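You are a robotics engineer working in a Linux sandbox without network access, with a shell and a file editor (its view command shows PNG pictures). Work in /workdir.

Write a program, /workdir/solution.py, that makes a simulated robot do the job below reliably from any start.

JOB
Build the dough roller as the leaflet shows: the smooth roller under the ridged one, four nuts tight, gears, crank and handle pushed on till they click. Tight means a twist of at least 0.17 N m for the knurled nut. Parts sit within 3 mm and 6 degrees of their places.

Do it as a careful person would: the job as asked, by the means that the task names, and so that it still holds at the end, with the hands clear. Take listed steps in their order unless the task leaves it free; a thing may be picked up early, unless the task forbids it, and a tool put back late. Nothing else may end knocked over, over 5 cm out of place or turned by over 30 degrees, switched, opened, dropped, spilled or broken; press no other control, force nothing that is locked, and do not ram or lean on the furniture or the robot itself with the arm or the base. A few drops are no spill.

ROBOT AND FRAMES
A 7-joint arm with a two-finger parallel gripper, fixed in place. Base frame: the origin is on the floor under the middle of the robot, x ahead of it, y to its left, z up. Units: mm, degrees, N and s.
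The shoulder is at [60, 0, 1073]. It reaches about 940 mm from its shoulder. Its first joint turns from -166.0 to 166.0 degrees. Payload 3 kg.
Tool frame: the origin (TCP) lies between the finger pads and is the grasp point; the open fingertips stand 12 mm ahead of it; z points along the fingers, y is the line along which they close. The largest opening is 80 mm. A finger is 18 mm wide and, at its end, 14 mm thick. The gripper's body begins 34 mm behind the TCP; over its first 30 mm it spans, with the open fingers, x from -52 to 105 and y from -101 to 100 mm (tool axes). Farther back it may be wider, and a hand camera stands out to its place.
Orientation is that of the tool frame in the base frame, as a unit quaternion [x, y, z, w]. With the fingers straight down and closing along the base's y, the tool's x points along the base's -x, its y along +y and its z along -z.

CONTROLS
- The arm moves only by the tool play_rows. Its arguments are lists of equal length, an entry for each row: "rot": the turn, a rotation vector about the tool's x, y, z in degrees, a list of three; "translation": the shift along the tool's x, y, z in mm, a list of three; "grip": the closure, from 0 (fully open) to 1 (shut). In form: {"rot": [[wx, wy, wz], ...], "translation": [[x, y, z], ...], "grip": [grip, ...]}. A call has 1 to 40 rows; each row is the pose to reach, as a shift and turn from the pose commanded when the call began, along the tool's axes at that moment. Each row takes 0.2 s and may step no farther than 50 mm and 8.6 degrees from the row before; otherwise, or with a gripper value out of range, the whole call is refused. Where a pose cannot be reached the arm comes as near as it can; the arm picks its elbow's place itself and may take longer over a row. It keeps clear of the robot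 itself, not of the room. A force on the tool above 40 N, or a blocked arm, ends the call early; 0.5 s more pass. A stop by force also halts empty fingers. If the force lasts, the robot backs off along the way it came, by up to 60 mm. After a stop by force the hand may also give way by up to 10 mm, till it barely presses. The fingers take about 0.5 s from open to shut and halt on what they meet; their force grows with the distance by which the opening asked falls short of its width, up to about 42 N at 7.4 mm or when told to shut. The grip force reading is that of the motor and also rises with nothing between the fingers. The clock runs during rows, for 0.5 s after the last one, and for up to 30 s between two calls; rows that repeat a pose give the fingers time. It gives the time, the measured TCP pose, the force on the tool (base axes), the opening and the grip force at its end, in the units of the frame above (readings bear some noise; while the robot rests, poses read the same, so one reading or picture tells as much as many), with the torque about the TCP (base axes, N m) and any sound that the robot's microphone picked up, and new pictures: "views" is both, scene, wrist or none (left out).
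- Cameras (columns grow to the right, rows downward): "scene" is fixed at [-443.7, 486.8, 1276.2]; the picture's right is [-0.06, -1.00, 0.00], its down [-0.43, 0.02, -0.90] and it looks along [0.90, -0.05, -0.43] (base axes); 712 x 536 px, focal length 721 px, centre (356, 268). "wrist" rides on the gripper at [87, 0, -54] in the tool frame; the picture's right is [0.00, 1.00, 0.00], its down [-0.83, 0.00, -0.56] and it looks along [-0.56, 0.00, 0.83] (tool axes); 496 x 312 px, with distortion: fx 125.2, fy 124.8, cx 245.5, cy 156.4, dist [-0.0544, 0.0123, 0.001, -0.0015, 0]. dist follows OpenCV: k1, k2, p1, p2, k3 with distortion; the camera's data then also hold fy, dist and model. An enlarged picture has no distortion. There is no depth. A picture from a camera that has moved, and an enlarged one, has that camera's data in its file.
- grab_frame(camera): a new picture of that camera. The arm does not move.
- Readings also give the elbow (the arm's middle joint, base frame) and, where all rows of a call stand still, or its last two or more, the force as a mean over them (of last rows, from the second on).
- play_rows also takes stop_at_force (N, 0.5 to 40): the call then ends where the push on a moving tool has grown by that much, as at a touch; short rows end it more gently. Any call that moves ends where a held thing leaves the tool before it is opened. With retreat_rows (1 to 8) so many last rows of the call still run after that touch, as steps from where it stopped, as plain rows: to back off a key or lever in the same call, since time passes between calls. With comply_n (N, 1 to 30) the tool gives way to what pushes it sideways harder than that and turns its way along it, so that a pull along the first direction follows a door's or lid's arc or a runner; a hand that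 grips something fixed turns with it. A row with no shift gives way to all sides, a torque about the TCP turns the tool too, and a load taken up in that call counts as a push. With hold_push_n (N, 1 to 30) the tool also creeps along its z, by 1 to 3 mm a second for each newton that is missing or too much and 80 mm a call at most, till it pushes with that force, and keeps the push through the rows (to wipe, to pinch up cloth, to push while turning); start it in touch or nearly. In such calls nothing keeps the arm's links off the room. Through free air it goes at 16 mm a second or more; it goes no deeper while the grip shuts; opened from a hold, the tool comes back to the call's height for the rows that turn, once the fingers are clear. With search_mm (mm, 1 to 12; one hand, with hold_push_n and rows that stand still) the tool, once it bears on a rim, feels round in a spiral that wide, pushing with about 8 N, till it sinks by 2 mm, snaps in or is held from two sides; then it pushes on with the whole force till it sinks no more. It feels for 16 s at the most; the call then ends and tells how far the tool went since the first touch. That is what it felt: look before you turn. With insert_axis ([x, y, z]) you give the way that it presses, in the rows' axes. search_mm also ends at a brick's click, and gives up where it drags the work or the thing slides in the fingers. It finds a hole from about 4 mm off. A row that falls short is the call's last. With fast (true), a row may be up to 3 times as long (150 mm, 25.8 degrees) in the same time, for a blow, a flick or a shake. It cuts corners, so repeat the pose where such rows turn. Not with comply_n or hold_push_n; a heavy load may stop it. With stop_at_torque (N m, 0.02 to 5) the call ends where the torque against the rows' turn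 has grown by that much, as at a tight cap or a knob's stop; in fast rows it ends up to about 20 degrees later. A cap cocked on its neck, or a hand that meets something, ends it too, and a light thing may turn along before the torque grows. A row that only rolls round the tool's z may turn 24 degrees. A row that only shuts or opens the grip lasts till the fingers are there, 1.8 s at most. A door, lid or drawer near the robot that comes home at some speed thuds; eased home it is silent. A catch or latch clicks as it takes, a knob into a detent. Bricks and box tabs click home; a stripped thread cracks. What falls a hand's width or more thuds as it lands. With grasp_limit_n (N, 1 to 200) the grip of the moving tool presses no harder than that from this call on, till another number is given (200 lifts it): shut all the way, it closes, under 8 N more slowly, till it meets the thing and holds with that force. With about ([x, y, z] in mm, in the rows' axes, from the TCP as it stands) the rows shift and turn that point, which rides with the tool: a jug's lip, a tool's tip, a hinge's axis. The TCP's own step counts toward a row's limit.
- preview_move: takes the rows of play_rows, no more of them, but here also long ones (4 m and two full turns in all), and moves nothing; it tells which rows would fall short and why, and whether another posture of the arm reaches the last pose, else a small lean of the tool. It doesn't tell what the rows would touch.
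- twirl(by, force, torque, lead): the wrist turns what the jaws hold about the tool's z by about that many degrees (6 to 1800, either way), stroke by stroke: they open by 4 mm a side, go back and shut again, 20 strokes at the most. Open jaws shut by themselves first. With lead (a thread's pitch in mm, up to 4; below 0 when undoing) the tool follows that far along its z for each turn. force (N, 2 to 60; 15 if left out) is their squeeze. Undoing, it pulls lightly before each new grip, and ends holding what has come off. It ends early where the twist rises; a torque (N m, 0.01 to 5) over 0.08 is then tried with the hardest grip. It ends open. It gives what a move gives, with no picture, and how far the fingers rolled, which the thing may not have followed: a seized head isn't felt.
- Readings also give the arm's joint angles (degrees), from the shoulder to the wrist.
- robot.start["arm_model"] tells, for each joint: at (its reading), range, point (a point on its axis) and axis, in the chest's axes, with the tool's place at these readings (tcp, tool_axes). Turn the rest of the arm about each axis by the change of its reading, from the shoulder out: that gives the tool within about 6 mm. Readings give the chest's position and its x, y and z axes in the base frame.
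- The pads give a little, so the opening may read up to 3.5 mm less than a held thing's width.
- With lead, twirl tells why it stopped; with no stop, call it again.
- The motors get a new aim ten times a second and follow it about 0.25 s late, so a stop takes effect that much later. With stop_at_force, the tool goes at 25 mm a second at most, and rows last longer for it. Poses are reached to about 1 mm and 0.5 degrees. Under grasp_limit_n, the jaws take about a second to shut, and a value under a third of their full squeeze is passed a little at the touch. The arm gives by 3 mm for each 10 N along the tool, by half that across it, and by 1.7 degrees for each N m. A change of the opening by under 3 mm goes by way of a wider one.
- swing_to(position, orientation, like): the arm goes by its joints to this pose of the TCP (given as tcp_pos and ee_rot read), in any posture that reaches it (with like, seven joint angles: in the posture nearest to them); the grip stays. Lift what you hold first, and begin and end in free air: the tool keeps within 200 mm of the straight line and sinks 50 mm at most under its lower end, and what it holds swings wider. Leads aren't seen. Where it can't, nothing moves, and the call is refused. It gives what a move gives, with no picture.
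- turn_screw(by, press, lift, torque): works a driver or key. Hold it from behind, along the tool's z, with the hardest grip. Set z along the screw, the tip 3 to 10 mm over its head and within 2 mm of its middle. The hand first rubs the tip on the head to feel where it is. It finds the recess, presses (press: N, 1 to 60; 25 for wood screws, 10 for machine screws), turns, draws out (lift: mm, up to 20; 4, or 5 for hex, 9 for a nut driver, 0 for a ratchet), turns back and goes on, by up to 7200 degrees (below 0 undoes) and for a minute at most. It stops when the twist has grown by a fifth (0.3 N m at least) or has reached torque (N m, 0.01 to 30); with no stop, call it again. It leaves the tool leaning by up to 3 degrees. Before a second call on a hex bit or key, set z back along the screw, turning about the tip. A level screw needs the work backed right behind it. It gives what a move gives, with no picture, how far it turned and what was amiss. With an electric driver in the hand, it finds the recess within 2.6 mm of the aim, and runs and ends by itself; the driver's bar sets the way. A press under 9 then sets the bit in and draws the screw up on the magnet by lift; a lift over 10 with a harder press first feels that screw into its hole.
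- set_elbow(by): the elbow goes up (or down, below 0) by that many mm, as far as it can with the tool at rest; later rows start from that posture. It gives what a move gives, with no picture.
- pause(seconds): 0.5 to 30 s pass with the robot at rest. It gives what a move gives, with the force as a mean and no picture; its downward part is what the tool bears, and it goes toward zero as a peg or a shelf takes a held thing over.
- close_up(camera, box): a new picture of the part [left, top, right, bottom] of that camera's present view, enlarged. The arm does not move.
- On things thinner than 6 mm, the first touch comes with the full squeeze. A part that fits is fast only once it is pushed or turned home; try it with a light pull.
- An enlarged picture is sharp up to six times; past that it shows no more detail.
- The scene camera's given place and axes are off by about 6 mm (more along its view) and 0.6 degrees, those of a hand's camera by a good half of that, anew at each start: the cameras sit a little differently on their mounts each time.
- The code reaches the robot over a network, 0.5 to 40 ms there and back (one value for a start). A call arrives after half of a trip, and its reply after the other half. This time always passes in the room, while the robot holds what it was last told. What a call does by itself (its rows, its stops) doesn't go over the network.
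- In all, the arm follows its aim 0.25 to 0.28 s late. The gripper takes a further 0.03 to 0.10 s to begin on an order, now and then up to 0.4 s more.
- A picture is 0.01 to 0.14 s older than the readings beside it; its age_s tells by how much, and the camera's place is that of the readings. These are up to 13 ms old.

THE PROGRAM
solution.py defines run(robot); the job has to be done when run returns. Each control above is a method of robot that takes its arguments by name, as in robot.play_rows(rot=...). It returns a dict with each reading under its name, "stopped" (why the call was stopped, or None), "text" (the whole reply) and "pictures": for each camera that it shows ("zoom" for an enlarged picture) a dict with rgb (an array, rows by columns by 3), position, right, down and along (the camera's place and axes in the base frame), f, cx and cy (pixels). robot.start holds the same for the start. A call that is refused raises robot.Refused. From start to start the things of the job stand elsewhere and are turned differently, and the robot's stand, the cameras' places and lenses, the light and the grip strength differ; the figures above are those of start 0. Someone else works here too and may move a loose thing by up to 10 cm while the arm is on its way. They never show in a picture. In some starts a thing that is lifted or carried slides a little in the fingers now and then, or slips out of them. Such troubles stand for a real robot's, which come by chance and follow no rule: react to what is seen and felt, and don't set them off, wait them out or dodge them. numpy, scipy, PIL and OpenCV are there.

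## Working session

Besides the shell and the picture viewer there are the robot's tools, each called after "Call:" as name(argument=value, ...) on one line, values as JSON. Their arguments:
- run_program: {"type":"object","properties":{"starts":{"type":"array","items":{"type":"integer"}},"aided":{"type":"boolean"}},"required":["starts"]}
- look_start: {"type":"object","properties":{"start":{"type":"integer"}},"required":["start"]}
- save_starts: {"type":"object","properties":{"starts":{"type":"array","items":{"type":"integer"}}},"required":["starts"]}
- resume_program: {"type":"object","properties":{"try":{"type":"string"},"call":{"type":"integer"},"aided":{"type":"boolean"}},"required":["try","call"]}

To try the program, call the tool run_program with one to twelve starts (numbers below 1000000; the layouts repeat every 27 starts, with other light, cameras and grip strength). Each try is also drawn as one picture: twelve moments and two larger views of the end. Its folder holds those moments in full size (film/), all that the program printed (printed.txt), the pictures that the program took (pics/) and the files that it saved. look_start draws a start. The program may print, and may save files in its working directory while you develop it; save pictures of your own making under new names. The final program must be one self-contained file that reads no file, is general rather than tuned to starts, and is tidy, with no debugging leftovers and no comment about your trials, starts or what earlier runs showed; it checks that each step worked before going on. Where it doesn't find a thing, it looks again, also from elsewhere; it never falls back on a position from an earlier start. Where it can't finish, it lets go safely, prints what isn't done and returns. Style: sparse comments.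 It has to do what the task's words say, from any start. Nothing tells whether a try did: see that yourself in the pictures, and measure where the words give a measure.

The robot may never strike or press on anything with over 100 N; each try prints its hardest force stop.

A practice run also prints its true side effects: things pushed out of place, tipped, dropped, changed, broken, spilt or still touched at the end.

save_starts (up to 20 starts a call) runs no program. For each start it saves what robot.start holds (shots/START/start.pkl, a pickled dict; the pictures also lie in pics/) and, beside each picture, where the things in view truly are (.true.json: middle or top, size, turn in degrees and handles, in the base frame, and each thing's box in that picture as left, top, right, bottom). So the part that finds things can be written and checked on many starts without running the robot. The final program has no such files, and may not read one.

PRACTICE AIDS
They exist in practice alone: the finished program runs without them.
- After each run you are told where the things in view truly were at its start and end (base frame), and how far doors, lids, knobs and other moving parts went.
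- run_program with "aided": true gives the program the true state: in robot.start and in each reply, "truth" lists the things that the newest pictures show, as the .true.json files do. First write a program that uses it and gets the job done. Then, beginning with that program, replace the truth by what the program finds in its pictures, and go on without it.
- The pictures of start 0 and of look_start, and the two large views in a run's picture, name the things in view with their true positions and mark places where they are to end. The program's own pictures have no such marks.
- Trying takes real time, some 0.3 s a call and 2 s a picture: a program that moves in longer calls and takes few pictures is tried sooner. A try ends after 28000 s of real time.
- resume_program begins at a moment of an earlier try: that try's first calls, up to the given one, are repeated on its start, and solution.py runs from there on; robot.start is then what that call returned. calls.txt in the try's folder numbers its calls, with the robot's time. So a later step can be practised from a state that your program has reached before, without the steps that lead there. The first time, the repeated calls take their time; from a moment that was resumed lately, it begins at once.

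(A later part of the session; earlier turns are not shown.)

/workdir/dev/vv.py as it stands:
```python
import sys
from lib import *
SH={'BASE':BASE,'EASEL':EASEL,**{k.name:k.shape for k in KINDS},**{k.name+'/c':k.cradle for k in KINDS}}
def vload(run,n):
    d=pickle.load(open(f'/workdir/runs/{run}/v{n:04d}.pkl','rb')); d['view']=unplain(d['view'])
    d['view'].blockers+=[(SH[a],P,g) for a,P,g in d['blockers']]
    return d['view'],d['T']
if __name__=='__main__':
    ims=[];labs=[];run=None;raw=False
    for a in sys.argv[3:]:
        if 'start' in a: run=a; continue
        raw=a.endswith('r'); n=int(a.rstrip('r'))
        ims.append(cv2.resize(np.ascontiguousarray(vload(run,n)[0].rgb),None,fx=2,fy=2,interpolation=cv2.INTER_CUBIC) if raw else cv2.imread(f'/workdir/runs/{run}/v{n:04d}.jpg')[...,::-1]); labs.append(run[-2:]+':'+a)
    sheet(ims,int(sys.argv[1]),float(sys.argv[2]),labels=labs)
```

```bash
cd /workdir/runs/024_start26; sed -n 9940,10015p texts.txt | grep -v "chest\|elbow\|joints allow" | cut -c1-200; cd ..; grep -c "pop" 02[0-4]_*/texts.txt | grep -v ":0"; cat /workdir/dev/src/i_plan.py
```

```text
#867 play_rows {'rot': (5, [0.0, 0.0, 0.0]), 'translation': (5, [-10.59, -0.02, -0.11]), 'grip': (5, 1.0), 'stop_at_force': 12, 'comply_n': 2}
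time_s: 1898.9
tcp_pos: [311.2, -646.9, 795.3]
ee_rot: [-0.379, 0.916, -0.122, 0.047]
wrist_force: [-0.5, -1.6, 0.6]
mean force: [-0.61, -1.5, 0.41]
moment: [0.05, -0.06, -0.04]
grip_width: 18.1
grip_force: 30.7
joint angles: [-64.1, 43.3, -4.5, 102.1, 22.5, 22.0, -132.0]
heard: snap
#868 play_rows {'rot': (6, [0.0, 0.0, 0.0]), 'translation': (6, [0.0, 0.0, 0.0]), 'grip': (6, 1.0), 'comply_n': 1}
time_s: 1900.7
tcp_pos: [311.2, -647.0, 795.3]
ee_rot: [-0.379, 0.916, -0.122, 0.046]
wrist_force: [-0.8, -1.7, 0.4]
mean force: [-0.47, -0.96, 0.38]
moment: [0.04, -0.07, -0.03]
grip_width: 18.1
grip_force: 30.8
joint angles: [-64.1, 43.3, -4.5, 102.1, 22.5, 21.9, -132.0]
#869 play_rows {'rot': (3, [0.0, 0.0, 0.0]), 'translation': (3, [0.0, 0.0, 0.0]), 'grip': (3, 0.7)}
time_s: 1902.0
tcp_pos: [312.0, -647.4, 796.7]
ee_rot: [-0.38, 0.916, -0.124, 0.047]
wrist_force: [1.0, -0.8, 3.3]
mean force: [0.95, -0.76, 2.04]
moment: [-0.04, -0.05, 0.06]
grip_width: 24.5
grip_force: 1.5
joint angles: [-64.1, 43.2, -4.4, 102.1, 22.6, 21.9, -132.1]
#870 play_rows {'rot': (6, [0.0, 0.0, 0.0]), 'translation': (6, [50.0, 0.18, 0.38]), 'grip': (6, 0.7)}
time_s: 1903.7
tcp_pos: [274.9, -680.9, 797.4]
ee_rot: [-0.379, 0.916, -0.122, 0.046]
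wrist_force: [0.2, -0.4, 0.7]
mean force: [-0.22, -0.17, -0.09]
moment: [0.0, 0.05, -0.02]
grip_width: 23.9
grip_force: 0.1
joint angles: [-68.6, 45.9, -4.3, 96.6, 21.9, 25.5, -135.0]
heard: pop, pop
#871 play_rows {'rot': (9, [-15.05, -0.49, 0.04]), 'translation': (9, [-51.43, -67.97, -117.08]), 'grip': (9, 0.7)}
time_s: 1906.0
tcp_pos: [334.7, -671.4, 926.9]
ee_rot: [-0.38, 0.925, -0.001, -0.002]
wrist_force: [-0.1, -0.9, 0.8]
mean force: [0.07, 0.04, 0.33]
moment: [0.0, 0.05, 0.03]
grip_width: 23.9
grip_force: 0.0
joint angles: [-58.7, 40.6, -11.9, 81.2, 8.7, 59.1, -117.0]
#872 close_up {'camera': 'wrist', 'box': [190.39457994720686, 70.45845731560964, 342.74211369640255, 166.2899704804263]}

020_start29/texts.txt:1
024_start26/texts.txt:1
# ---------------------------------------------------------------- planning grasps

STEEPEST = 62.0
LEAST_ROOM = 2.5


class Grasps:
    """Tool poses in a part's frame, with the width between the pads, the pinch's axis and a cost."""

    def __init__(self, poses, widths, costs):
        self.poses, self.widths, self.costs = np.array(poses), np.array(widths, float), np.array(costs, float)


def grasps_of(kind):
    if not hasattr(kind, 'grasps'):
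        pad = np.array(list(itertools.product(np.linspace(-8, 8, 7), [0], np.linspace(-7, 11, 7))))
        rows, known = [], set()
        for closing, width, *grid in kind.pinches:
            poses = []
            for degrees, sign, p in itertools.product(np.arange(0, 360, kind.step), (1, -1), itertools.product(*grid)):
                ahead = turn(closing, degrees) @ across(closing)[0]
                G = pose(p, np.column_stack([np.cross(sign * closing, ahead), sign * closing, ahead]))
                keys = [row.tobytes() for row in np.round(kind.symmetry @ G, 2) + 0.0]
                if keys[0] not in known:
                    known.update(keys)
                    poses.append(G)
            poses = np.array(poses)
            pads = [(pad + side * (width / 2 - 2.2) * Y) @ poses[:, :3, :3].transpose(0, 2, 1) + poses[:, None, :3, 3] for side in (-1, 1)]
            touch = np.minimum(*(kind.shape.holds(points).mean(1) for points in pads))
            touch /= touch.max()
            lo, hi = jaw_boxes(width, width)
            room = gaps(kind.shape.skin, poses, lo[:, 4:], hi[:, 4:])
            rows += [(G, width, 1.5 * (1 - t) ** 2 + 0.3 * (width > 70)) for G, t, r in zip(poses, touch, room) if t > 0.25 and r > 4]
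        kind.grasps = Grasps(*zip(*rows))
    return kind.grasps


class Seat:
    """Where a part is to go: its poses, the way it comes from, and the distance at which it begins to enter.

    short: the distances before its place at which it may be let go. suits picks out the grasps that can do it.
    """

    def __init__(self, poses, way, mouth, short=(0,), suits=lambda G: True):
        self.poses, self.way, self.mouth, self.short, self.suits = poses, way, mouth, short, suits
        self.run = mouth + 18

    def on(self, T):
        return Seat([T @ P for P in self.poses], T[:3, :3] @ self.way, self.mouth, self.short, self.suits)


class Choice:
    """A grasp G at the part's pose T, with the jaws' opening and the distance short of the place."""

    def __init__(self, cost, G, width, T, opening, short=0, way=Z):
        self.cost, self.G, self.width, self.T, self.opening, self.short = cost, G, width, T, opening, short
        self.tool, self.way = T @ G, way

    def above(self, distance):
        return shifted(self.tool, distance * between_fingers(self.way, self.tool))


class Plan:
    """A pick, and where the part then goes: to its seat, or down for a new grasp."""

    def __init__(self, cost, thing, pick, place, final):
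        self.cost, self.thing, self.pick, self.place, self.final = cost, thing, pick, place, final


def between_fingers(way, tools):
    """The direction nearest to this way that runs along the pads."""
    closing = tools[..., :3, 1]
    return unit(way - (closing @ way)[..., None] * closing)


def cheapest(options):
    return min((o for o in options if o), key=lambda o: o.cost, default=None)


class Planner:
    def __init__(self, arm, world):
        self.arm, self.world = arm, world

    def choices(self, thing, seat, grasps, wanted, plays, leeway=0.0):
        """For each wanted grasp, its cheapest clear and reachable use at the seat."""
        places = np.array([T @ S for T in seat.poses for S in thing.kind.symmetry])
        g, s = (a.ravel() for a in np.meshgrid(np.flatnonzero(wanted), np.arange(len(places))))
        tilt = np.degrees(np.arccos(np.clip(-(places[s, 2, :3] * grasps.poses[g, :3, 2]).sum(1), -1, 1)))
        g, s, tilt = (a[tilt < STEEPEST + 3 * leeway] for a in (g, s, tilt))
        if not len(g):
            return {}
        tools, widths, least = places[s] @ grasps.poses[g], grasps.widths[g], LEAST_ROOM - leeway
        lever = np.linalg.norm((places[s, :3, 3] - tools[:, :3, 3])[:, :2], axis=1)
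        base = (tilt / 45) ** 2 + thing.kind.heavy * (lever / 30) ** 2
        base += 0.1 * (3 - (tools[:, :3, :3] * self.arm.T[:3, :3]).sum((1, 2)))
        if thing.kind is NUT:
            base += 3 * (np.abs(np.abs(places[s, 2, 2]) - 0.5) < 0.45)
        for T in thing.failed:
            base += 3 * (np.linalg.norm(tools[:, :3, 3] - T[:3, 3], axis=1) < 20) * ((tools[:, :3, :3] * T[:3, :3]).sum((1, 2)) > 2.8)
        points, ways = self.world.points(thing), between_fingers(seat.way, tools)

        def room_along(i, wide, distances, rises=(0,)):
            room = np.full(len(i), 99.0)
            for distance, rise in itertools.product(distances, rises):
                j = np.flatnonzero(room > least)
                if len(j):
                    poses = shifted(tools[i[j]], distance * ways[i[j]] + rise * Z)
                    room[j] = np.minimum(room[j], hand_room(points, poses, widths[i[j]], wide[j]))
            return room

        cost, opening, short = np.full(len(g), np.inf), np.zeros(len(g)), np.zeros(len(g))
        for gap, play in itertools.product(seat.short, plays):
            extra = gap / 6 + (plays[0] - play) / 12
            i = np.flatnonzero(base + extra < cost)
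            wide = np.minimum(widths[i] + play, 80)
            room = room_along(i, wide, np.linspace(gap, max(gap, seat.run), int(max(0, seat.run - gap) / 25) + 2))
            trial = np.where(room > least, base[i] + extra + (np.maximum(8 - room, 0) / 4) ** 2, np.inf)
            better = trial < cost[i]
            cost[i[better]], opening[i[better]], short[i[better]] = trial[better], wide[better], gap
        i = np.flatnonzero(np.isfinite(cost))
        rises = np.arange(30, ROD_TOP + 30 - places[0, 2, 3] - seat.run * seat.way[2], 30)
        cost[i[room_along(i, opening[i], [seat.run], rises) <= least]] = np.inf
        for d in (0, 1):
            i = np.flatnonzero(np.isfinite(cost))
            if len(i):
                _, slack, forearm = self.arm.kinematics.solve(shifted(tools[i], np.outer(np.maximum(short[i], d * seat.run), seat.way)))
                fine = (slack > 2 - leeway) & (arm_room(points, forearm) > -5 * leeway)
                cost[i] += np.where(fine, (np.maximum(16 - slack, 0) / 14) ** 2, np.inf)
        best = {}
        for i in np.argsort(cost):
            if np.isfinite(cost[i]) and g[i] not in best:
                best[g[i]] = Choice(cost[i], grasps.poses[g[i]], widths[i], places[s[i]], opening[i], short[i], seat.way)
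        return best

    def picks(self, thing, T, indices, leeway=0.0, skew=0):
        """With a skew, the hand comes turned by so many degrees, and the closing fingers turn the part."""
        grasps = grasps_of(thing.kind)
        wanted = np.isin(np.arange(len(grasps.poses)), list(indices))
        if not skew:
            return self.choices(thing, Seat([T], thing.way if T is thing.T else Z, 27), grasps, wanted, (15, 7), leeway)
        skin, turned = apply(T, thing.shape.skin), pose(T[:3, 3], turn(Z, skew) @ T[:3, :3])
        return {g: c for g, c in self.choices(thing, Seat([turned], Z, 27), grasps, wanted, (36, 24)).items()
                if hand_room(skin, np.array([c.tool, c.above(20)]), c.opening, c.opening).min() > 2}

    def fits(self, thing, seat):
        grasps = grasps_of(thing.kind)
        return self.choices(thing, seat, grasps, [seat.suits(G) for G in grasps.poses], (6,))

    def as_held(self, thing, seat, G, width):
        return self.choices(thing, seat, Grasps([G], [width], [0]), [seat.suits(G)], (6,), 2.0).get(0)

    def direct(self, thing, fits, leeway=0.0):
        """The cheapest pick from which the part can go straight to its seat."""
        costs = grasps_of(thing.kind).costs
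        return cheapest(Plan(pick.cost + fits[g].cost + costs[g], thing, pick, fits[g], True)
                        for g, pick in self.picks(thing, thing.T, fits, leeway).items())

    def free_spots(self, thing, away, count):
        spots = np.array([(x, y, 0.0) for x in range(-390, 400, 20) for y in range(-160, 200, 20)])
        points = self.world.points(None if away else thing)
        room = cKDTree(points[points[:, 2] > 2, :2]).query(spots[:, :2])[0] - thing.shape.radius
        room = np.minimum(room, 30 + np.minimum(spots[:, :2] - BOARD[0], BOARD[1] - spots[:, :2]).min(1) - thing.shape.radius)
        distance = np.linalg.norm((spots - self.arm.kinematics.shoulder)[:, :2], axis=1)
        merit = np.minimum(room, 70) - np.maximum(np.abs(distance - 560) - 80, 0) / 2 - np.linalg.norm(spots - thing.T[:3, 3], axis=1) / 30
        chosen = []
        for i in np.argsort(-merit):
            if len(chosen) < count and room[i] > 4 and all(norm(spots[i] - p) > 79 - 3 * count for p in chosen):
                chosen.append(spots[i])
        return chosen

    def resting_places(self, thing, count, away=False, held=False):
        """Poses in which the part can be set down, grouped by the way up: in an empty cradle, and on each firm face."""
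        kind = thing.kind
        cradles = [T for k, T in self.world.cradles if k is kind and
                   all(norm(t.T[:3, 3] - T[:3, 3]) > (30 if away or t is not thing else -1 if held else 5) for t in self.world.loose())]
        ups = kind.lies or [up for up, _, _ in kind.rests if steady(kind, align(up, Z)) or kind.cradle and not cradles]
        groups, spots = [cradles] if cradles else [], self.free_spots(thing, away, count)
        for R in (align(up, Z) for up in ups if spots):
            F = pose((0, 0, -(kind.shape.corners @ R[2]).min()), R)
            on_end = kind.axis is not None and abs(R[2] @ kind.axis) > 0.99
            groups.append([pose(spot, turn(Z, yaw)) @ F for spot in spots for yaw in range(0, 360, 360 if on_end else 45)])
        return groups

    def staged(self, thing, fits=None, away=False, leeway=0.0, skew=0):
        """A pick and a place to set the part down, from which it is fewer regrasps from its seat."""
        kind, grasps = thing.kind, grasps_of(thing.kind)
        groups, usable = self.resting_places(thing, 3, away), []
        for group in groups:
            tools = (group[0] @ kind.symmetry)[:, None] @ grasps.poses
            fine = -tools[..., 2, 2] > np.cos(np.radians(STEEPEST))
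            widths = np.broadcast_to(grasps.widths, fine.shape)[fine]
            fine[fine] = hand_room(np.zeros((0, 3)), tools[fine], widths, widths + 7) > LEAST_ROOM
            usable.append(fine.any(0))
        picks = self.picks(thing, thing.T, np.flatnonzero(np.any(usable, axis=0)), leeway, skew) if groups else {}
        onward = grasps.costs + [0 if fits is None else fits[g].cost if g in fits else np.inf for g in range(len(grasps.costs))]

        def best_of(places):
            best = None
            for i in fresh:
                first = sorted((g for g in picks if usable[i][g]), key=lambda g: picks[g].cost + grasps.costs[g])[:40]
                then = [g for g in np.argsort(onward) if usable[i][g] and np.isfinite(onward[g]) and (regrasps == 1 or g not in picks)][:30]
                for T in places[i] if first else ():
                    plan = cheapest(Plan(picks[g].cost + down.cost + grasps.costs[g] + 2 * regrasps, thing, picks[g], down, False)
                                    for g, down in self.picks(thing, T, first).items())
                    if plan and (not best or plan.cost < best.cost):
                        plan.cost += min((up.cost + onward[g] for g, up in self.picks(thing, T, then).items()), default=np.inf)
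                        best = cheapest([best, plan]) if np.isfinite(plan.cost) else best
            return best

        for regrasps in range(1, 4):
            fresh = [i for i, u in enumerate(usable) if np.isfinite(onward[u]).any()]
            plan = best_of(groups) or best_of(self.resting_places(thing, 12, away))
            if plan or not fresh:
                return plan
            onward = np.where(np.any([usable[i] for i in fresh], axis=0), np.minimum(onward, grasps.costs + 2), onward)

    def making_room(self, thing, fits):
        """Sets aside a neighbour that keeps the fingers from this part."""
        near = [t for t in self.world.loose() if t is not thing and norm(t.middle - thing.middle) < 230]
        for other in sorted(near, key=lambda t: cKDTree(t.corners).query(apply(thing.T, thing.shape.skin))[0].min()):
            self.world.things.remove(other)
            helps = self.direct(thing, fits) or self.staged(thing, fits)
            self.world.things.append(other)
            plan = helps and self.staged(other, away=True)
            if plan:
                return plan

    def anyhow(self, thing):
        """Any pick that gets the part out of where it lies."""
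        costs = grasps_of(thing.kind).costs
        return cheapest(Plan(pick.cost + costs[g], thing, pick, None, False) for g, pick in self.picks(thing, thing.T, range(len(costs))).items())

    def plan(self, things, fits):
        return (cheapest(self.direct(t, fits) for t in things) or cheapest(self.staged(t, fits) for t in things)
                or cheapest(self.making_room(t, fits) for t in things)
                or cheapest(self.direct(t, fits, 2.0) or self.staged(t, fits, leeway=2.0) for t in things)
                or cheapest(self.staged(t, fits, skew=skew) for t in things if t.kind.axis is None for skew in either(10, 18))
                or cheapest(self.anyhow(t) for t in things if t.examined))

    def renewed(self, plan):
        """The same plan for the part's newly measured pose, if it still holds."""
        thing, old = plan.thing, plan.pick
        pick = self.choices(thing, Seat([thing.T], thing.way, 27), Grasps([old.G], [old.width], [0]), [True], (15, 7)).get(0)
        if pick and pick.cost < old.cost + 1 and norm(rotvec(inv(pick.tool) @ old.tool)) < 20:
            return Plan(plan.cost, thing, pick, plan.place, plan.final)

    def hemmed_in(self, steps):
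        """The loose parts that the growing roller would put out of the fingers' reach."""
        world, later = self.world, World()
        later.base, later.things, later.cradles = world.base, world.built(), world.cradles
        planner = Planner(self.arm, later)
        for i, (kind, step) in enumerate(steps):
            seat = step.on(later.built(CRANK)[0].T if kind is HANDLE else world.base)
            for thing in world.loose(kind) if i and all(k is not kind for k, _ in steps[i + 1:]) else ():
                if not thing.free and norm((thing.middle - world.base[:3, 3])[:2]) < 260:
                    fits = planner.fits(thing, seat)
                    plan = planner.direct(thing, fits)
                    thing.free = bool(plan) and plan.pick.cost < 4
                    if not thing.free:
                        yield thing, fits
            later.things.append(Thing(kind, seat.poses[0], built=True))

    def down_as_held(self, thing, G, width):
        return cheapest(self.as_held(thing, Seat(group, Z, 27), G, width) for group in self.resting_places(thing, 7, held=True))

    def down_anyhow(self, thing, G, width):
        """A free spot where the part is let go as it hangs under an upright hand."""
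        for spot in self.free_spots(thing, False, 1):
            T = pose(spot, tool_axes(heading(spot - self.arm.kinematics.shoulder))) @ inv(G)
            lowest = min(apply(T, thing.shape.corners)[:, 2].min(), -14.0)
            return Choice(0.0, G, width, shifted(T, -lowest * Z), min(width + 15, 80))
        raise Trouble('there is no place to set the %s down' % thing.kind.name)


def steady(kind, R):
    """Whether the part stands firm when turned so."""
    corners = kind.shape.corners @ R.T
    foot = corners[corners[:, 2] < corners[:, 2].min() + 0.5, :2].astype(np.float32)
    return len(foot) > 2 and cv2.pointPolygonTest(cv2.convexHull(foot), tuple((R @ kind.shape.middle)[:2]), True) > 7


def leaflet():
    """The steps in order, with their seats on the base; the handle's seat is on the crank."""
    def on_rods(x, height, top):
        mouth = ROD_TOP - top + height
        return Seat([pose((x, 0, top - height / 2))], Z, mouth, sorted({0, *range(10, int(mouth - height - 15), 10)}))

    def axial(G):
        return abs(G[2, 2]) > 0.997 and norm(G[:2, 3]) < 1.6 and -10.5 < G[2, 3] * G[2, 2] < -5.5

    steps = [(RAMP, Seat([pose((0, RAMP_Y, PLATE + 25))], Z, PEG_TOP - PLATE)), (FEED, Seat([pose((0, FEED_Y, PLATE + 38))], Z, PEG_TOP - PLATE))]
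    steps += [(TALL, on_rods(x, 55, LOWER)) for x in (-ROD_X, ROD_X)]
    steps += [(SMOOTH, Seat([pose((0, 0, LOWER))], Z, 40, range(24, 40, 2)))]
    steps += [(MIDDLE, on_rods(x, 42, UPPER)) for x in (-ROD_X, ROD_X)]
    steps += [(RIDGED, Seat([pose((0, 0, UPPER))], Z, 10))]
    steps += [(CAP, on_rods(x, 24, CAP_TOP)) for x in (-ROD_X, ROD_X)]
    steps += [(GUARD, Seat([pose((0, 0, CAP_TOP))], Z, ROD_TOP - CAP_TOP))]
    steps += [(NUT, Seat([pose((a * ROD_X, b * ROD_Y, GUARD_TOP + 7))], Z, ROD_TOP - GUARD_TOP, suits=axial)) for a, b in SIGNS]
    steps += [(GEAR, Seat([pose((COLLAR + 6, 0, z))], X, mouth)) for z, mouth in ((LOWER, 31.5), (UPPER, 13.5))]
    steps += [(CRANK, Seat([pose((COLLAR + 12, 0, LOWER)) @ S for S in spins(X, 15)], X, 19.5, suits=lambda G: abs(G[1, 1]) > 0.9))]
    return steps + [(HANDLE, Seat([pose((17 + 22.5, -THROW, 0))], X, 28))]
```

```bash
cd /workdir/dev; W=200 ./L 024_start27 | grep "placed\|STEP\|remedy\|nut at\|nut seen\|twirl\|cinch\|probe\|  at \| at \[" | grep -v "at grasp" | sed 's/^\[\([0-9]*\) [0-9]* [0-9]*\]/\1/' | cut -c1-170 | head -75
```

```text
36 STEP outlet ramp
66 at [1.21 -0.61 0.87] 0.32 [-0.64 -1.48 0.1] TOUCH
70 placed outlet ramp 0.92 140 0.91 [-0.23 -0.84 0.56] [-0.08 0.05 0.09] [-0.23 -48.54 41.56]
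70 STEP feed block
87 at [-0.21 -0.42 -0.8] 0.46 [-1.76 -1.26 1.52] TOUCH
91 placed feed block 1.00 162 0.84 [-0.13 -0.61 -1.49] [-0.05 -0.19 -0.07] [-0.13 48.09 52.51]
91 STEP tall block
106 at [-0.29 -0.25 123.75] 0.34 [0.49 -0.36 -1.4] TOUCH
107 at [-0.72 0.52 -0.75] 0.40 [0.07 -0.27 2.58] 
112 placed tall block 0.95 122 0.57 [0.64 -0.2 -0.62] [0.11 -0.06 -0.22] [-74.36 -0.2 42.88]
112 STEP tall block
128 at [-0.64 0.26 120.15] 0.48 [0.36 -0.05 -1.69] 
129 at [-0.92 0.04 -0.85] 0.47 [-0.41 -0.05 2.19] 
134 placed tall block 0.93 122 0.57 [-0.01 0.15 -0.95] [0.1 0.16 -0.05] [74.99 0.15 42.55]
134 STEP smooth roller
150 at [-0.71 0.69 37.8] 0.35 [-0.2 -0.16 -3.96] 
155 placed smooth roller 0.94 208 0.91 [-1.55 -0.25 0.33] [-0. 0.05 0.16] [-1.55 -0.25 71.33]
155 STEP middle block
171 at [-1.06 0.11 64.71] 0.26 [-0.01 -0.26 -1.38] 
172 at [-1.14 -0.36 -0.38] 0.27 [0.12 -0.07 2.93] 
176 placed middle block 0.93 127 0.88 [-0.87 -0.14 -0.53] [-0.31 -0.01 0.24] [-75.87 -0.14 91.47]
176 STEP middle block
193 at [-0.78 -0.77 64.86] 0.09 [0.07 1.87 -0.82] 
194 at [-0.86 -0.81 -0.74] 0.09 [0.58 2.29 1.92] 
198 placed middle block 0.96 137 0.88 [-0.87 -0.25 -0.54] [-0.2 -0.15 0.14] [74.13 -0.25 91.46]
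198 STEP ridged roller
214 at [0.19 0.38 0.86] 0.10 [-0.59 0.77 0.67] TOUCH
218 placed ridged roller 0.93 213 0.91 [-0.06 0.15 0.32] [-0. -0.7 0.19] [-0.06 0.15 113.32]
218 STEP cap block
234 at [0.08 0.62 27.02] 0.30 [-0.78 -0.92 -0.2] TOUCH
235 remedy 1 [-0.06 0.9 26.82] [-0.77 -1.9 2.31]
236 at [-0.98 0.01 -1.18] 0.37 [0.02 -1.52 4.18] the tool went since the first touch: [-1.1, -0.1, -27.4] | stopped in row 3: it sank and bears again, or is held from two
240 placed cap block 0.95 100 0.77 [-0.47 0.36 -1.07] [-0.3 0.33 -0.05] [-75.47 0.36 123.93]
240 STEP cap block
255 at [0.54 0.5 26.99] 0.36 [-0.21 2.19 0.5] TOUCH
256 at [0.76 0.87 -0.61] 0.33 [-0.35 2.51 1.97] 
260 placed cap block 0.98 109 0.67 [0.25 -1.38 -0.99] [-0.13 -0.11 0.43] [75.25 -1.38 124.01]
260 STEP guard plate
277 at [-0.77 -0.54 2.19] 0.67 [0.36 0.59 3.67] TOUCH
278 at [-0.48 -0.54 1.09] 1.43 [-0.44 1.28 2.03] 
282 placed guard plate 0.88 208 0.91 [-0.22 -0.51 1.22] [0.89 -1.26 -0.07] [-0.22 -0.51 138.22]
282 STEP knurled nut
297 nut at [-1.09 -0.17 4.58] [-2.26 0.57 0.2] [0. 0. 8.92] TOUCH
298 twirl [-0.43 0.32 10.53] [0.01 0.22 -0.11] 34.80 118.60 fingers rolled: 1120.0 | strokes: 7
299 nut seen 0.89 [-75.19 -27.59 150.01] [0.23 -0.91 -8.52]
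301 twirl [-0. 0.17 9.93] [-0.13 0.05 0.01] 35.10 61.00 fingers rolled: 866.0 | strokes: 7 | stopped: the twist at the wrist rose to the torque asked for
302 nut seen 0.85 [-74.7 -27.34 147.5] [0.31 -0.52 -10.43]
356 cinch 0.28 43.30 20.70 [0.12 0.16 0.19 0.21 0.24 0.25 0.3 0.26 0.27 0.27] [21.2 21.2 21.2 21.3 21.3 21.3 21.3 21.6 21.7 22.2]
360 placed knurled nut 0.98 77 0.81 [0.15 -0.44 -0.47] [-0.89 0.29 -0.] [-74.85 -27.44 147.53]
360 STEP knurled nut
375 nut at [-0.27 1.93 12.6] [0.78 0.64 0.2] [0. 0. 10.37] TOUCH
377 twirl [-0.04 0.13 12.14] [-0.11 -0.25 -0.14] 35.10 115.20 fingers rolled: 991.0 | strokes: 7
378 nut seen 0.92 [-75.28 26.33 150.12] [-0.23 -0.8 -10.02]
380 twirl [-0.47 0.41 9.04] [-0.06 0.3 -0.21] 35.00 117.20 fingers rolled: 900.0 | strokes: 6
381 nut seen 0.89 [-75.37 26.59 148.02] [0.1 -0.81 -9.01]
383 twirl [-0.19 -0.02 9.64] [-0.04 -0.02 -0.02] 35.20 24.60 fingers rolled: 125.0 | strokes: 3 | stopped: the twist at the wrist rose to the torque asked for
384 nut seen 0.90 [-74.77 26.95 147.52] [0.42 -0.04 -10.12]
438 cinch 0.28 43.10 17.60 [-0.07 -0.03 -0.07 -0.13 -0.02 0.12 0.23 0.26 0.27 0.29] [22.7 22.5 22.3 21.8 21.4 21.4 21.7 21.7 21.8 22.1]
442 placed knurled nut 0.94 74 0.84 [0.24 -0.2 -0.77] [-1.02 0.33 -0.] [-74.76 26.8 147.23]
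442 STEP knurled nut
458 nut at [1.04 -0.52 12.21] [0.21 0.35 0.5] [0. 0. 9.36] TOUCH
460 twirl [0.12 -0.39 12.38] [0.02 -0.06 0.14] 36.70 -41.40 fingers rolled: 533.0 | strokes: 6 | stopped: the twist at the wrist rose to the torque asked for
461 nut seen 0.91 [74.96 -26.74 151.25] [-0.17 0.65 -9.14]
463 twirl [-0.23 -0.03 12.98] [0.08 0.1 -0.14] 35.10 -36.80 fingers rolled: 2.0 | strokes: 2 | stopped: the twist at the wrist rose to the torque asked for
464 nut seen 0.91 [74.9 -26.64 151.39] [0.13 0.39 -9.59]
466 twirl [-0.16 -0.1 12.98] [-0.16 0.01 0.15] 35.10 -33.30 fingers rolled: 2.0 | strokes: 2 | stopped: the twist at the wrist rose to the torque asked for
467 nut seen 0.91 [74.95 -26.55 151.58] [0.11 0.56 -9.41]
469 twirl [-0.09 -0.17 12.98] [-0.05 0.09 0.08] 35.10 -30.70 fingers rolled: 2.0 | strokes: 2 | stopped: the twist at the wrist rose to the torque asked for
470 nut seen 0.90 [75.09 -26.68 151.38] [0.18 0.49 -9.6]
472 twirl [-0.16 -0.1 13.08] [-0.08 0.07 0.25] 34.50 -28.30 fingers rolled: 2.0 | strokes: 2 | stopped: the twist at the wrist rose to the torque asked for
473 nut seen 0.91 [74.93 -26.73 151.31] [0.09 0.37 -9.77]
480 nut seen 0.90 [75.03 -27.63 151.29] [1.53 -1.15 -41.59]
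482 twirl [0.12 0.32 12.48] [0.09 -0.08 0.09] 36.30 18.40 fingers rolled: 12.0 | strokes: 2 | stopped: the twist at the wrist rose to the torque asked for
483 nut seen 0.86 [75.36 -27.04 151.2] [0.24 -0.36 -9.29]
485 twirl [0.05 0.25 12.28] [0.01 0.04 -0.06] 35.50 21.30 fingers rolled: 2.0 | strokes: 2 | stopped: the twist at the wrist rose to the torque asked for
```

```bash
cd /workdir/dev; python vv.py 3 0.8 024_start27 260 282 282r 461r 473r 480r; grep -n "GUARD\|def guard\|def block" -A6 src/c_parts.py | head -70; ls /workdir/runs/024_start27/film
```

```text
7:LOWER, UPPER, CAP_TOP, GUARD_TOP = 71.0, 113.0, 137.0, 141.0
8-COLLAR, THROW = 89.0, 46.0
9-SIGNS = list(itertools.product((-1, 1), repeat=2))
10-
11-
12-def base_shape():
13-    s = Shape(4).box((-100, -75, 0), (100, 75, PLATE - 2), gap=lambda p: p[2] < PLATE - 3 or min(abs(p[0]) - 95, abs(p[1]) - 70) > 0)
--
22:def block_shape(height, notches):
23-    h = height / 2 - 0.13
24-    s = Shape(2.5).box((-7.9, -36.9, -h), (7.9, 36.9, h), gap=lambda p: abs(p[1]) < 6.5 and np.sign(p[2]) in notches)
25-    for side in (-1, 1):
26-        for y in (-27.1, 27.1):
27-            s.ring((0, y, side * height / 2), side * Z, 3.85)
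28-        for end in notches:
--
55:def guard_shape():
56-    s = Shape().box((-86, -37, 0), (86, 37, 4)).box((-34, -6, 4), (34, 6, 26), gap=lambda p: p[2] < 5)
57-    for a, b in SIGNS:
58-        s.ring((a * ROD_X, b * ROD_Y, 4), Z, 3.7)
59-    return s.done()
60-
61-
--
118:def block_kind(name, colour, height, notches):
119-    h = height / 2
120-    symmetry = [A @ B for A in spins(Z, 180) for B in spins(X, 180)[:len(notches)]]
121-    pinches = [(X, 16, [0], either(0, 16, 29), either(0, h - 7, h - 1)), (Y, 74, either(0, 5, 9), [0], either(0, h - 8, h - 3, h + 3)),
122-               (Z, height, either(0, 5, 9), either(0, 27), [0])]
123-    return Kind(name, 2, block_shape(height, notches), colour, ((-4, -30, 5 - h), (4, 30, h - 5)),
124-                [(Z, h, 180), (X, 8, 360), (Y, 37, 360), (-Z, h, 180)], pinches, symmetry, 2, Y * (2 - len(notches)))
--
145:GUARD = Kind('guard plate', 1, guard_shape(), 'black', ((-28, -2, 10), (28, 2, 20)), [(Z, 20, 180)],
146-             [(Y, 12, either(0, 12), [0], [20, 23])], spins(Z, 180), cradle=boxes(((-60, -30, -7), (60, 30, -1))), heavy=1)
147-NUT = Kind('knurled nut', 4, nut_shape(), 'brass', ((-6, -6, -3), (6, 6, 3)), [(Z, 7, 0), (X, 12, 180)],
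148-           [(Y, 24, either(0, 5), [0], either(0, 4, 8, 11))], spins(Z, 15), twin=X, axis=Z, sharp=0.6,
149-           lies=[turn(X, a) @ Z for a in (0, 39, 111, 180)])
150-GEAR = Kind('gear', 2, gear_shape(), 'black', ((-2, -11, -11), (2, 11, 11)), [(Z, 20, 180), (X, 6, 0)],
151-            [(Y, 40.5, either(0, 7, 10, 12), [0], either(0, 3, 6))], [A @ B for A in spins(X, 7.5) for B in spins(Z, 180)], 2, step=7.5, axis=X, sharp=0.55,
--
161:KINDS = [FEED, RIDGED, SMOOTH, GUARD, TALL, MIDDLE, CAP, GEAR, NUT, HANDLE, RAMP, CRANK]
162-
163-BASE = base_shape()
164-CLUTTER = boxes(((-40, -40, 0), (40, 40, 76)))
165-EASEL = Shape().prism([(8, 124, 0), (8, 262, 265), (8, 310, 0)], X, 432, edges=False).done()
166-BOARD, TABLE = np.array([[-440.0, -212.0], [442.0, 320.0]]), -12.0
167-TABLE_TOP = np.array([[-600.0, -250.0], [540.0, 340.0]])
00_0s.png
01_29s.png
02_98s.png
03_146s.png
04_211s.png
05_301s.png
06_470s.png
07_792s.png
08_1077s.png
09_1277s.png
10_1502s.png
11_1708s.png
```

View /workdir/pics/a.jpg

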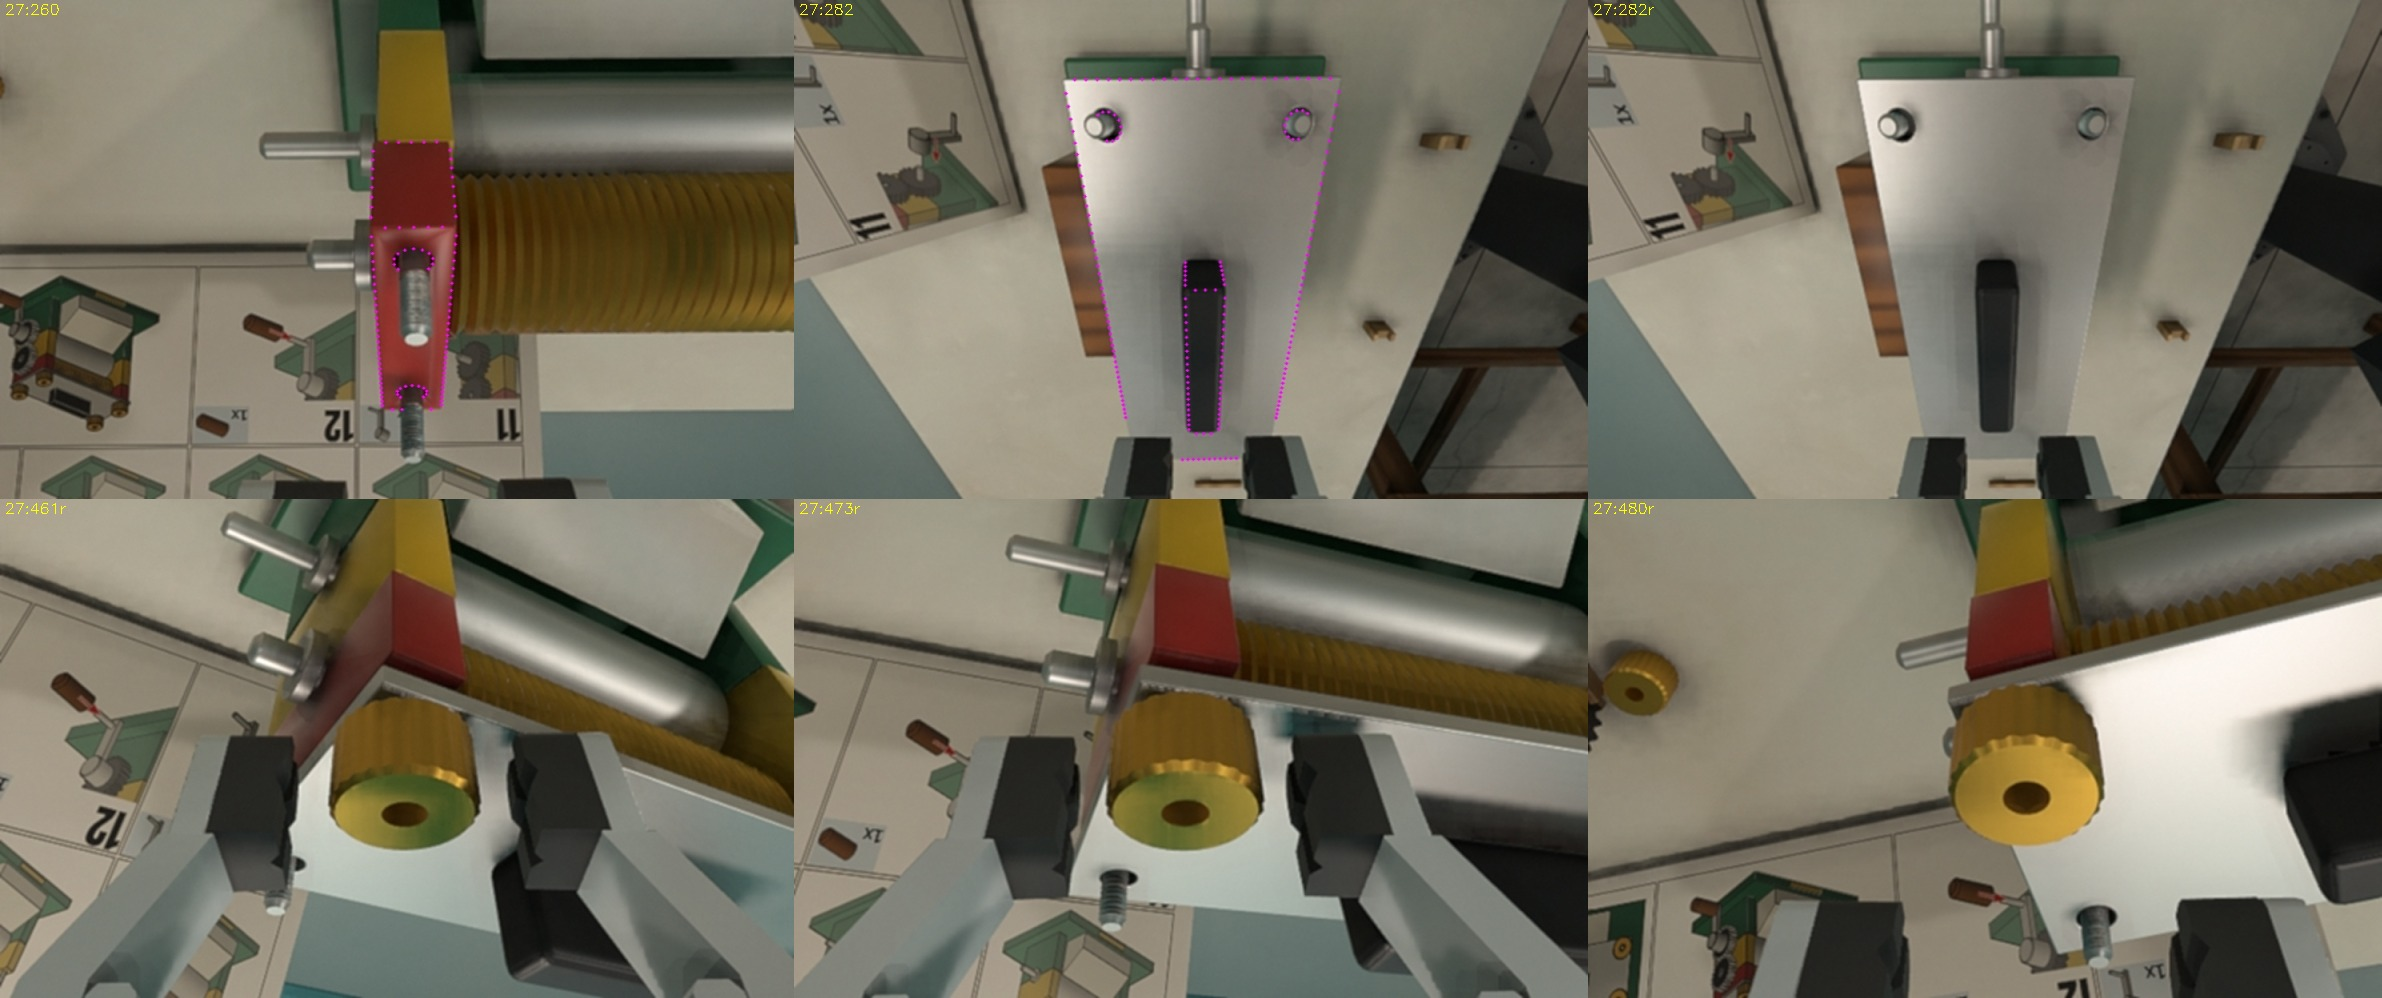

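```bash
cd /workdir/dev; for r in /workdir/runs/01[89]_* /workdir/runs/02[0-4]_*; do b=$(basename $r); cat $r/log.txt | sed -E 's/  +/ /g; s/\[ /[/g; s/ \]/]/g; s/stopped in row [0-9]+: the force on the tool changed.*/T/; s/the tool went since.*/S/' | awk '/STEP guard/{f=1} /STEP knurled/{f=0} f' | grep " at \[\|placed\|remedy" | sed -E 's/^\[[0-9 ]*\] *//; s/placed guard plate [0-9.]* [0-9]* [0-9.]*/P/; s/at \[[^ ]* [^ ]* ([^ ]*)\] ([0-9.]*) \[[^ ]* [^ ]* ([^ ]*)\]/z\1 t\2 f\3/; s/\[[^ ]* [^ ]* 1[34][0-9][.0-9]*\]$//; s/remedy ([0-9]).*/R\1/' | tr '\n' '|' | sed "s/^/$b /" | cut -c1-200; echo; done | grep -v "^$"
```

```text
018_start10 z3.03 t0.34 f-1.4 T|z1.43 t0.44 f2.5 |z-0.97 t0.52 f5.11 |P [-1.42 -0.35 -0.31] [0.7 0.05 -0.03] |
018_start11 z-0.16 t0.22 f2.14 |P [0.16 0.29 -0.36] [-1.09 0. 0.08] |
018_start12 z-0.39 t0.41 f1.93 T|P [-0.83 -0.28 0.2] [0.79 0.37 -0.02] |
018_start15 z-0.65 t0.37 f1.07 |P [0.9 0.72 -0.39] [-0.96 0.25 0.19] |
018_start17 z-0.68 t0.07 f-0.45 |P [-0.4 0.86 1.28] [-0.13 -0.91 -0.49] |
018_start18 z-0.03 t0.21 f2.5 |P [0.23 -0.53 -0.] [-0.89 0.09 -0.12] |
018_start4 z-0.5 t0.38 f-0.25 |P [-0.63 0.62 -0.9] [-1.11 0.1 0.22] |
018_start7 z-0.57 t0.49 f2.11 |P [0.19 0.22 -1.09] [-0.93 0.05 0.07] |
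020_start10 z-0.52 t0.33 f1.63 |P [-0.15 -0.13 -0.85] [-1.05 -0.45 -0.18] |
020_start11 z-0.52 t0.23 f0.74 |P [1.06 -0.06 0.01] [-0.42 0.13 0.03] |
020_start17 z-0.49 t0.09 f1.95 |P [0.79 -0.07 -0.45] [1.02 0.13 -0.01] |
020_start18 z0.18 t0.16 f2.41 |P [-0.06 0.21 -0.25] [1.23 0.15 0.05] |
020_start29 z2.95 t0.86 f-1.5 T|z-0.75 t0.26 f1.49 |P [0.63 0.63 -0.46] [-0.33 0.12 0.14] |
020_start33 z3.39 t0.36 f0.1 T|R1|z-1.41 t0.37 f5.68 S|P [0.16 0.43 1.19] [-0.12 -0.83 -0.36] |
020_start36 z0.05 t0.34 f-1.96 |P [1.07 -0.89 0.13] [0.76 -0.36 -0.39] |
020_start41 z3.48 t0.35 f-1.7 T|R1|z-0.82 t1.45 f5.61 S|P [-0.51 0.89 1.46] [0.06 1.29 0.14] |
020_start46 z-0.35 t0.46 f-1.35 |P [-0.55 0.3 -0.95] [1.51 0.13 0.25] |
020_start7 z0.33 t0.54 f2.58 T|P [0.04 0.59 -0.68] [-1.18 -0.09 0.36] |
021_start3 z1.71 t0.47 f5.37 T|z-0.99 t0.33 f2.74 |P [-0.46 0.07 -0.98] [-0.81 0.35 -0.21] |
023_start1 z15.47 t0.44 f-3. T|z10.07 t0.57 f0.2 T|R1|z-0.74 t0.70 f2.71 S|P [2.09 1.71 -1.04] [-1.08 0.33 -0.42] |
023_start20 z4.08 t0.12 f1.4 T|R1|z-0.82 t0.67 f5.35 S|P [-0.4 -0.81 0.79] [0.17 -0.56 -0.36] |
023_start21 z-0.12 t0.22 f1.93 |P [0.41 0.89 -0.69] [-1.12 0.23 0.14] |
023_start22 z1.5 t0.45 f5.43 T|R1|z-0.91 t0.71 f5.85 S|P [-0.61 1.32 -0.08] [-1. 0.28 0.1] |
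023_start23 z-0.65 t0.15 f1.15 |P [0.26 -0.29 0.15] [0.47 -0.15 0.02] |
023_start24 z3.79 t0.19 f-1.5 T|R1|z-1.51 t1.50 f5.69 S|P [-0.27 0.4 -0.88] [-0.95 -0.12 0.88] |
023_start25 z-0.87 t0.27 f-0.59 |P [-0.19 -0.75 -0.02] [0.2 0.54 0.52] |
023_start29 z-0.07 t0.23 f3.71 T|P [1.12 0.05 -0.07] [-0.27 0.1 0.2] |
023_start33 z-1.23 t0.27 f3.17 |P [-0.85 0.67 -0.85] [-0.95 0.16 0.04] |
024_start26 z0.26 t0.22 f2.77 T|P [1.27 -0.06 1.] [-0.23 -0.44 -0.09] |
024_start27 z2.19 t0.67 f3.67 T|z1.09 t1.43 f2.03 |P [-0.22 -0.51 1.22] [0.89 -1.26 -0.07] |
024_start30 z2.27 t0.55 f-2.3 T|R1|z-0.53 t1.22 f5.27 S|P [0.55 1.12 0.16] [0.81 0.07 -0.64] |
024_start31 z3.89 t0.10 f-1.1 T|R1|z-0.6 t1.76 f5.24 S|P [0.33 -0.44 0.46] [0.52 -0.44 -1.03] |
024_start32 z-0.14 t0.19 f2.72 T|P [-0.33 0.93 0.54] [0.7 -0.18 -0.19] |
024_start35 z2.05 t0.81 f-1.3 T|z-0.75 t0.43 f0.89 |P [-0.19 -0.16 0.87] [-0.03 0.68 0.39] |
024_start39 z4.61 t0.43 f-1.7 T|R1|z-0.09 t2.12 f5.2 S|P [-1.39 0.36 0.26] [0.52 -0.05 -0.69] |
024_start40 z-0.39 t0.27 f-0.48 |P [0.94 0.4 1.] [0.22 -0.83 -0.25] |
024_start42 z-0.13 t0.27 f2.32 T|P [-0.01 0.4 -0.24] [-0.86 0.15 -0.03] |
024_start43 z-0.79 t0.13 f0.75 |P [0.81 0.47 0.29] [0.66 -0.21 -0.11] |
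024_start53 z4.15 t0.27 f-2. T|R1|z-0.86 t0.81 f5.39 S|P [-0.22 -1.15 0.04] [1.26 0.16 -0.08] |
024_start73 z-0.29 t0.39 f1.31 |P [0.88 0.55 0.27] [-0.11 0.08 -0.42] |cat: /workdir/runs/019_start0/log.txt: No such file or directory
```

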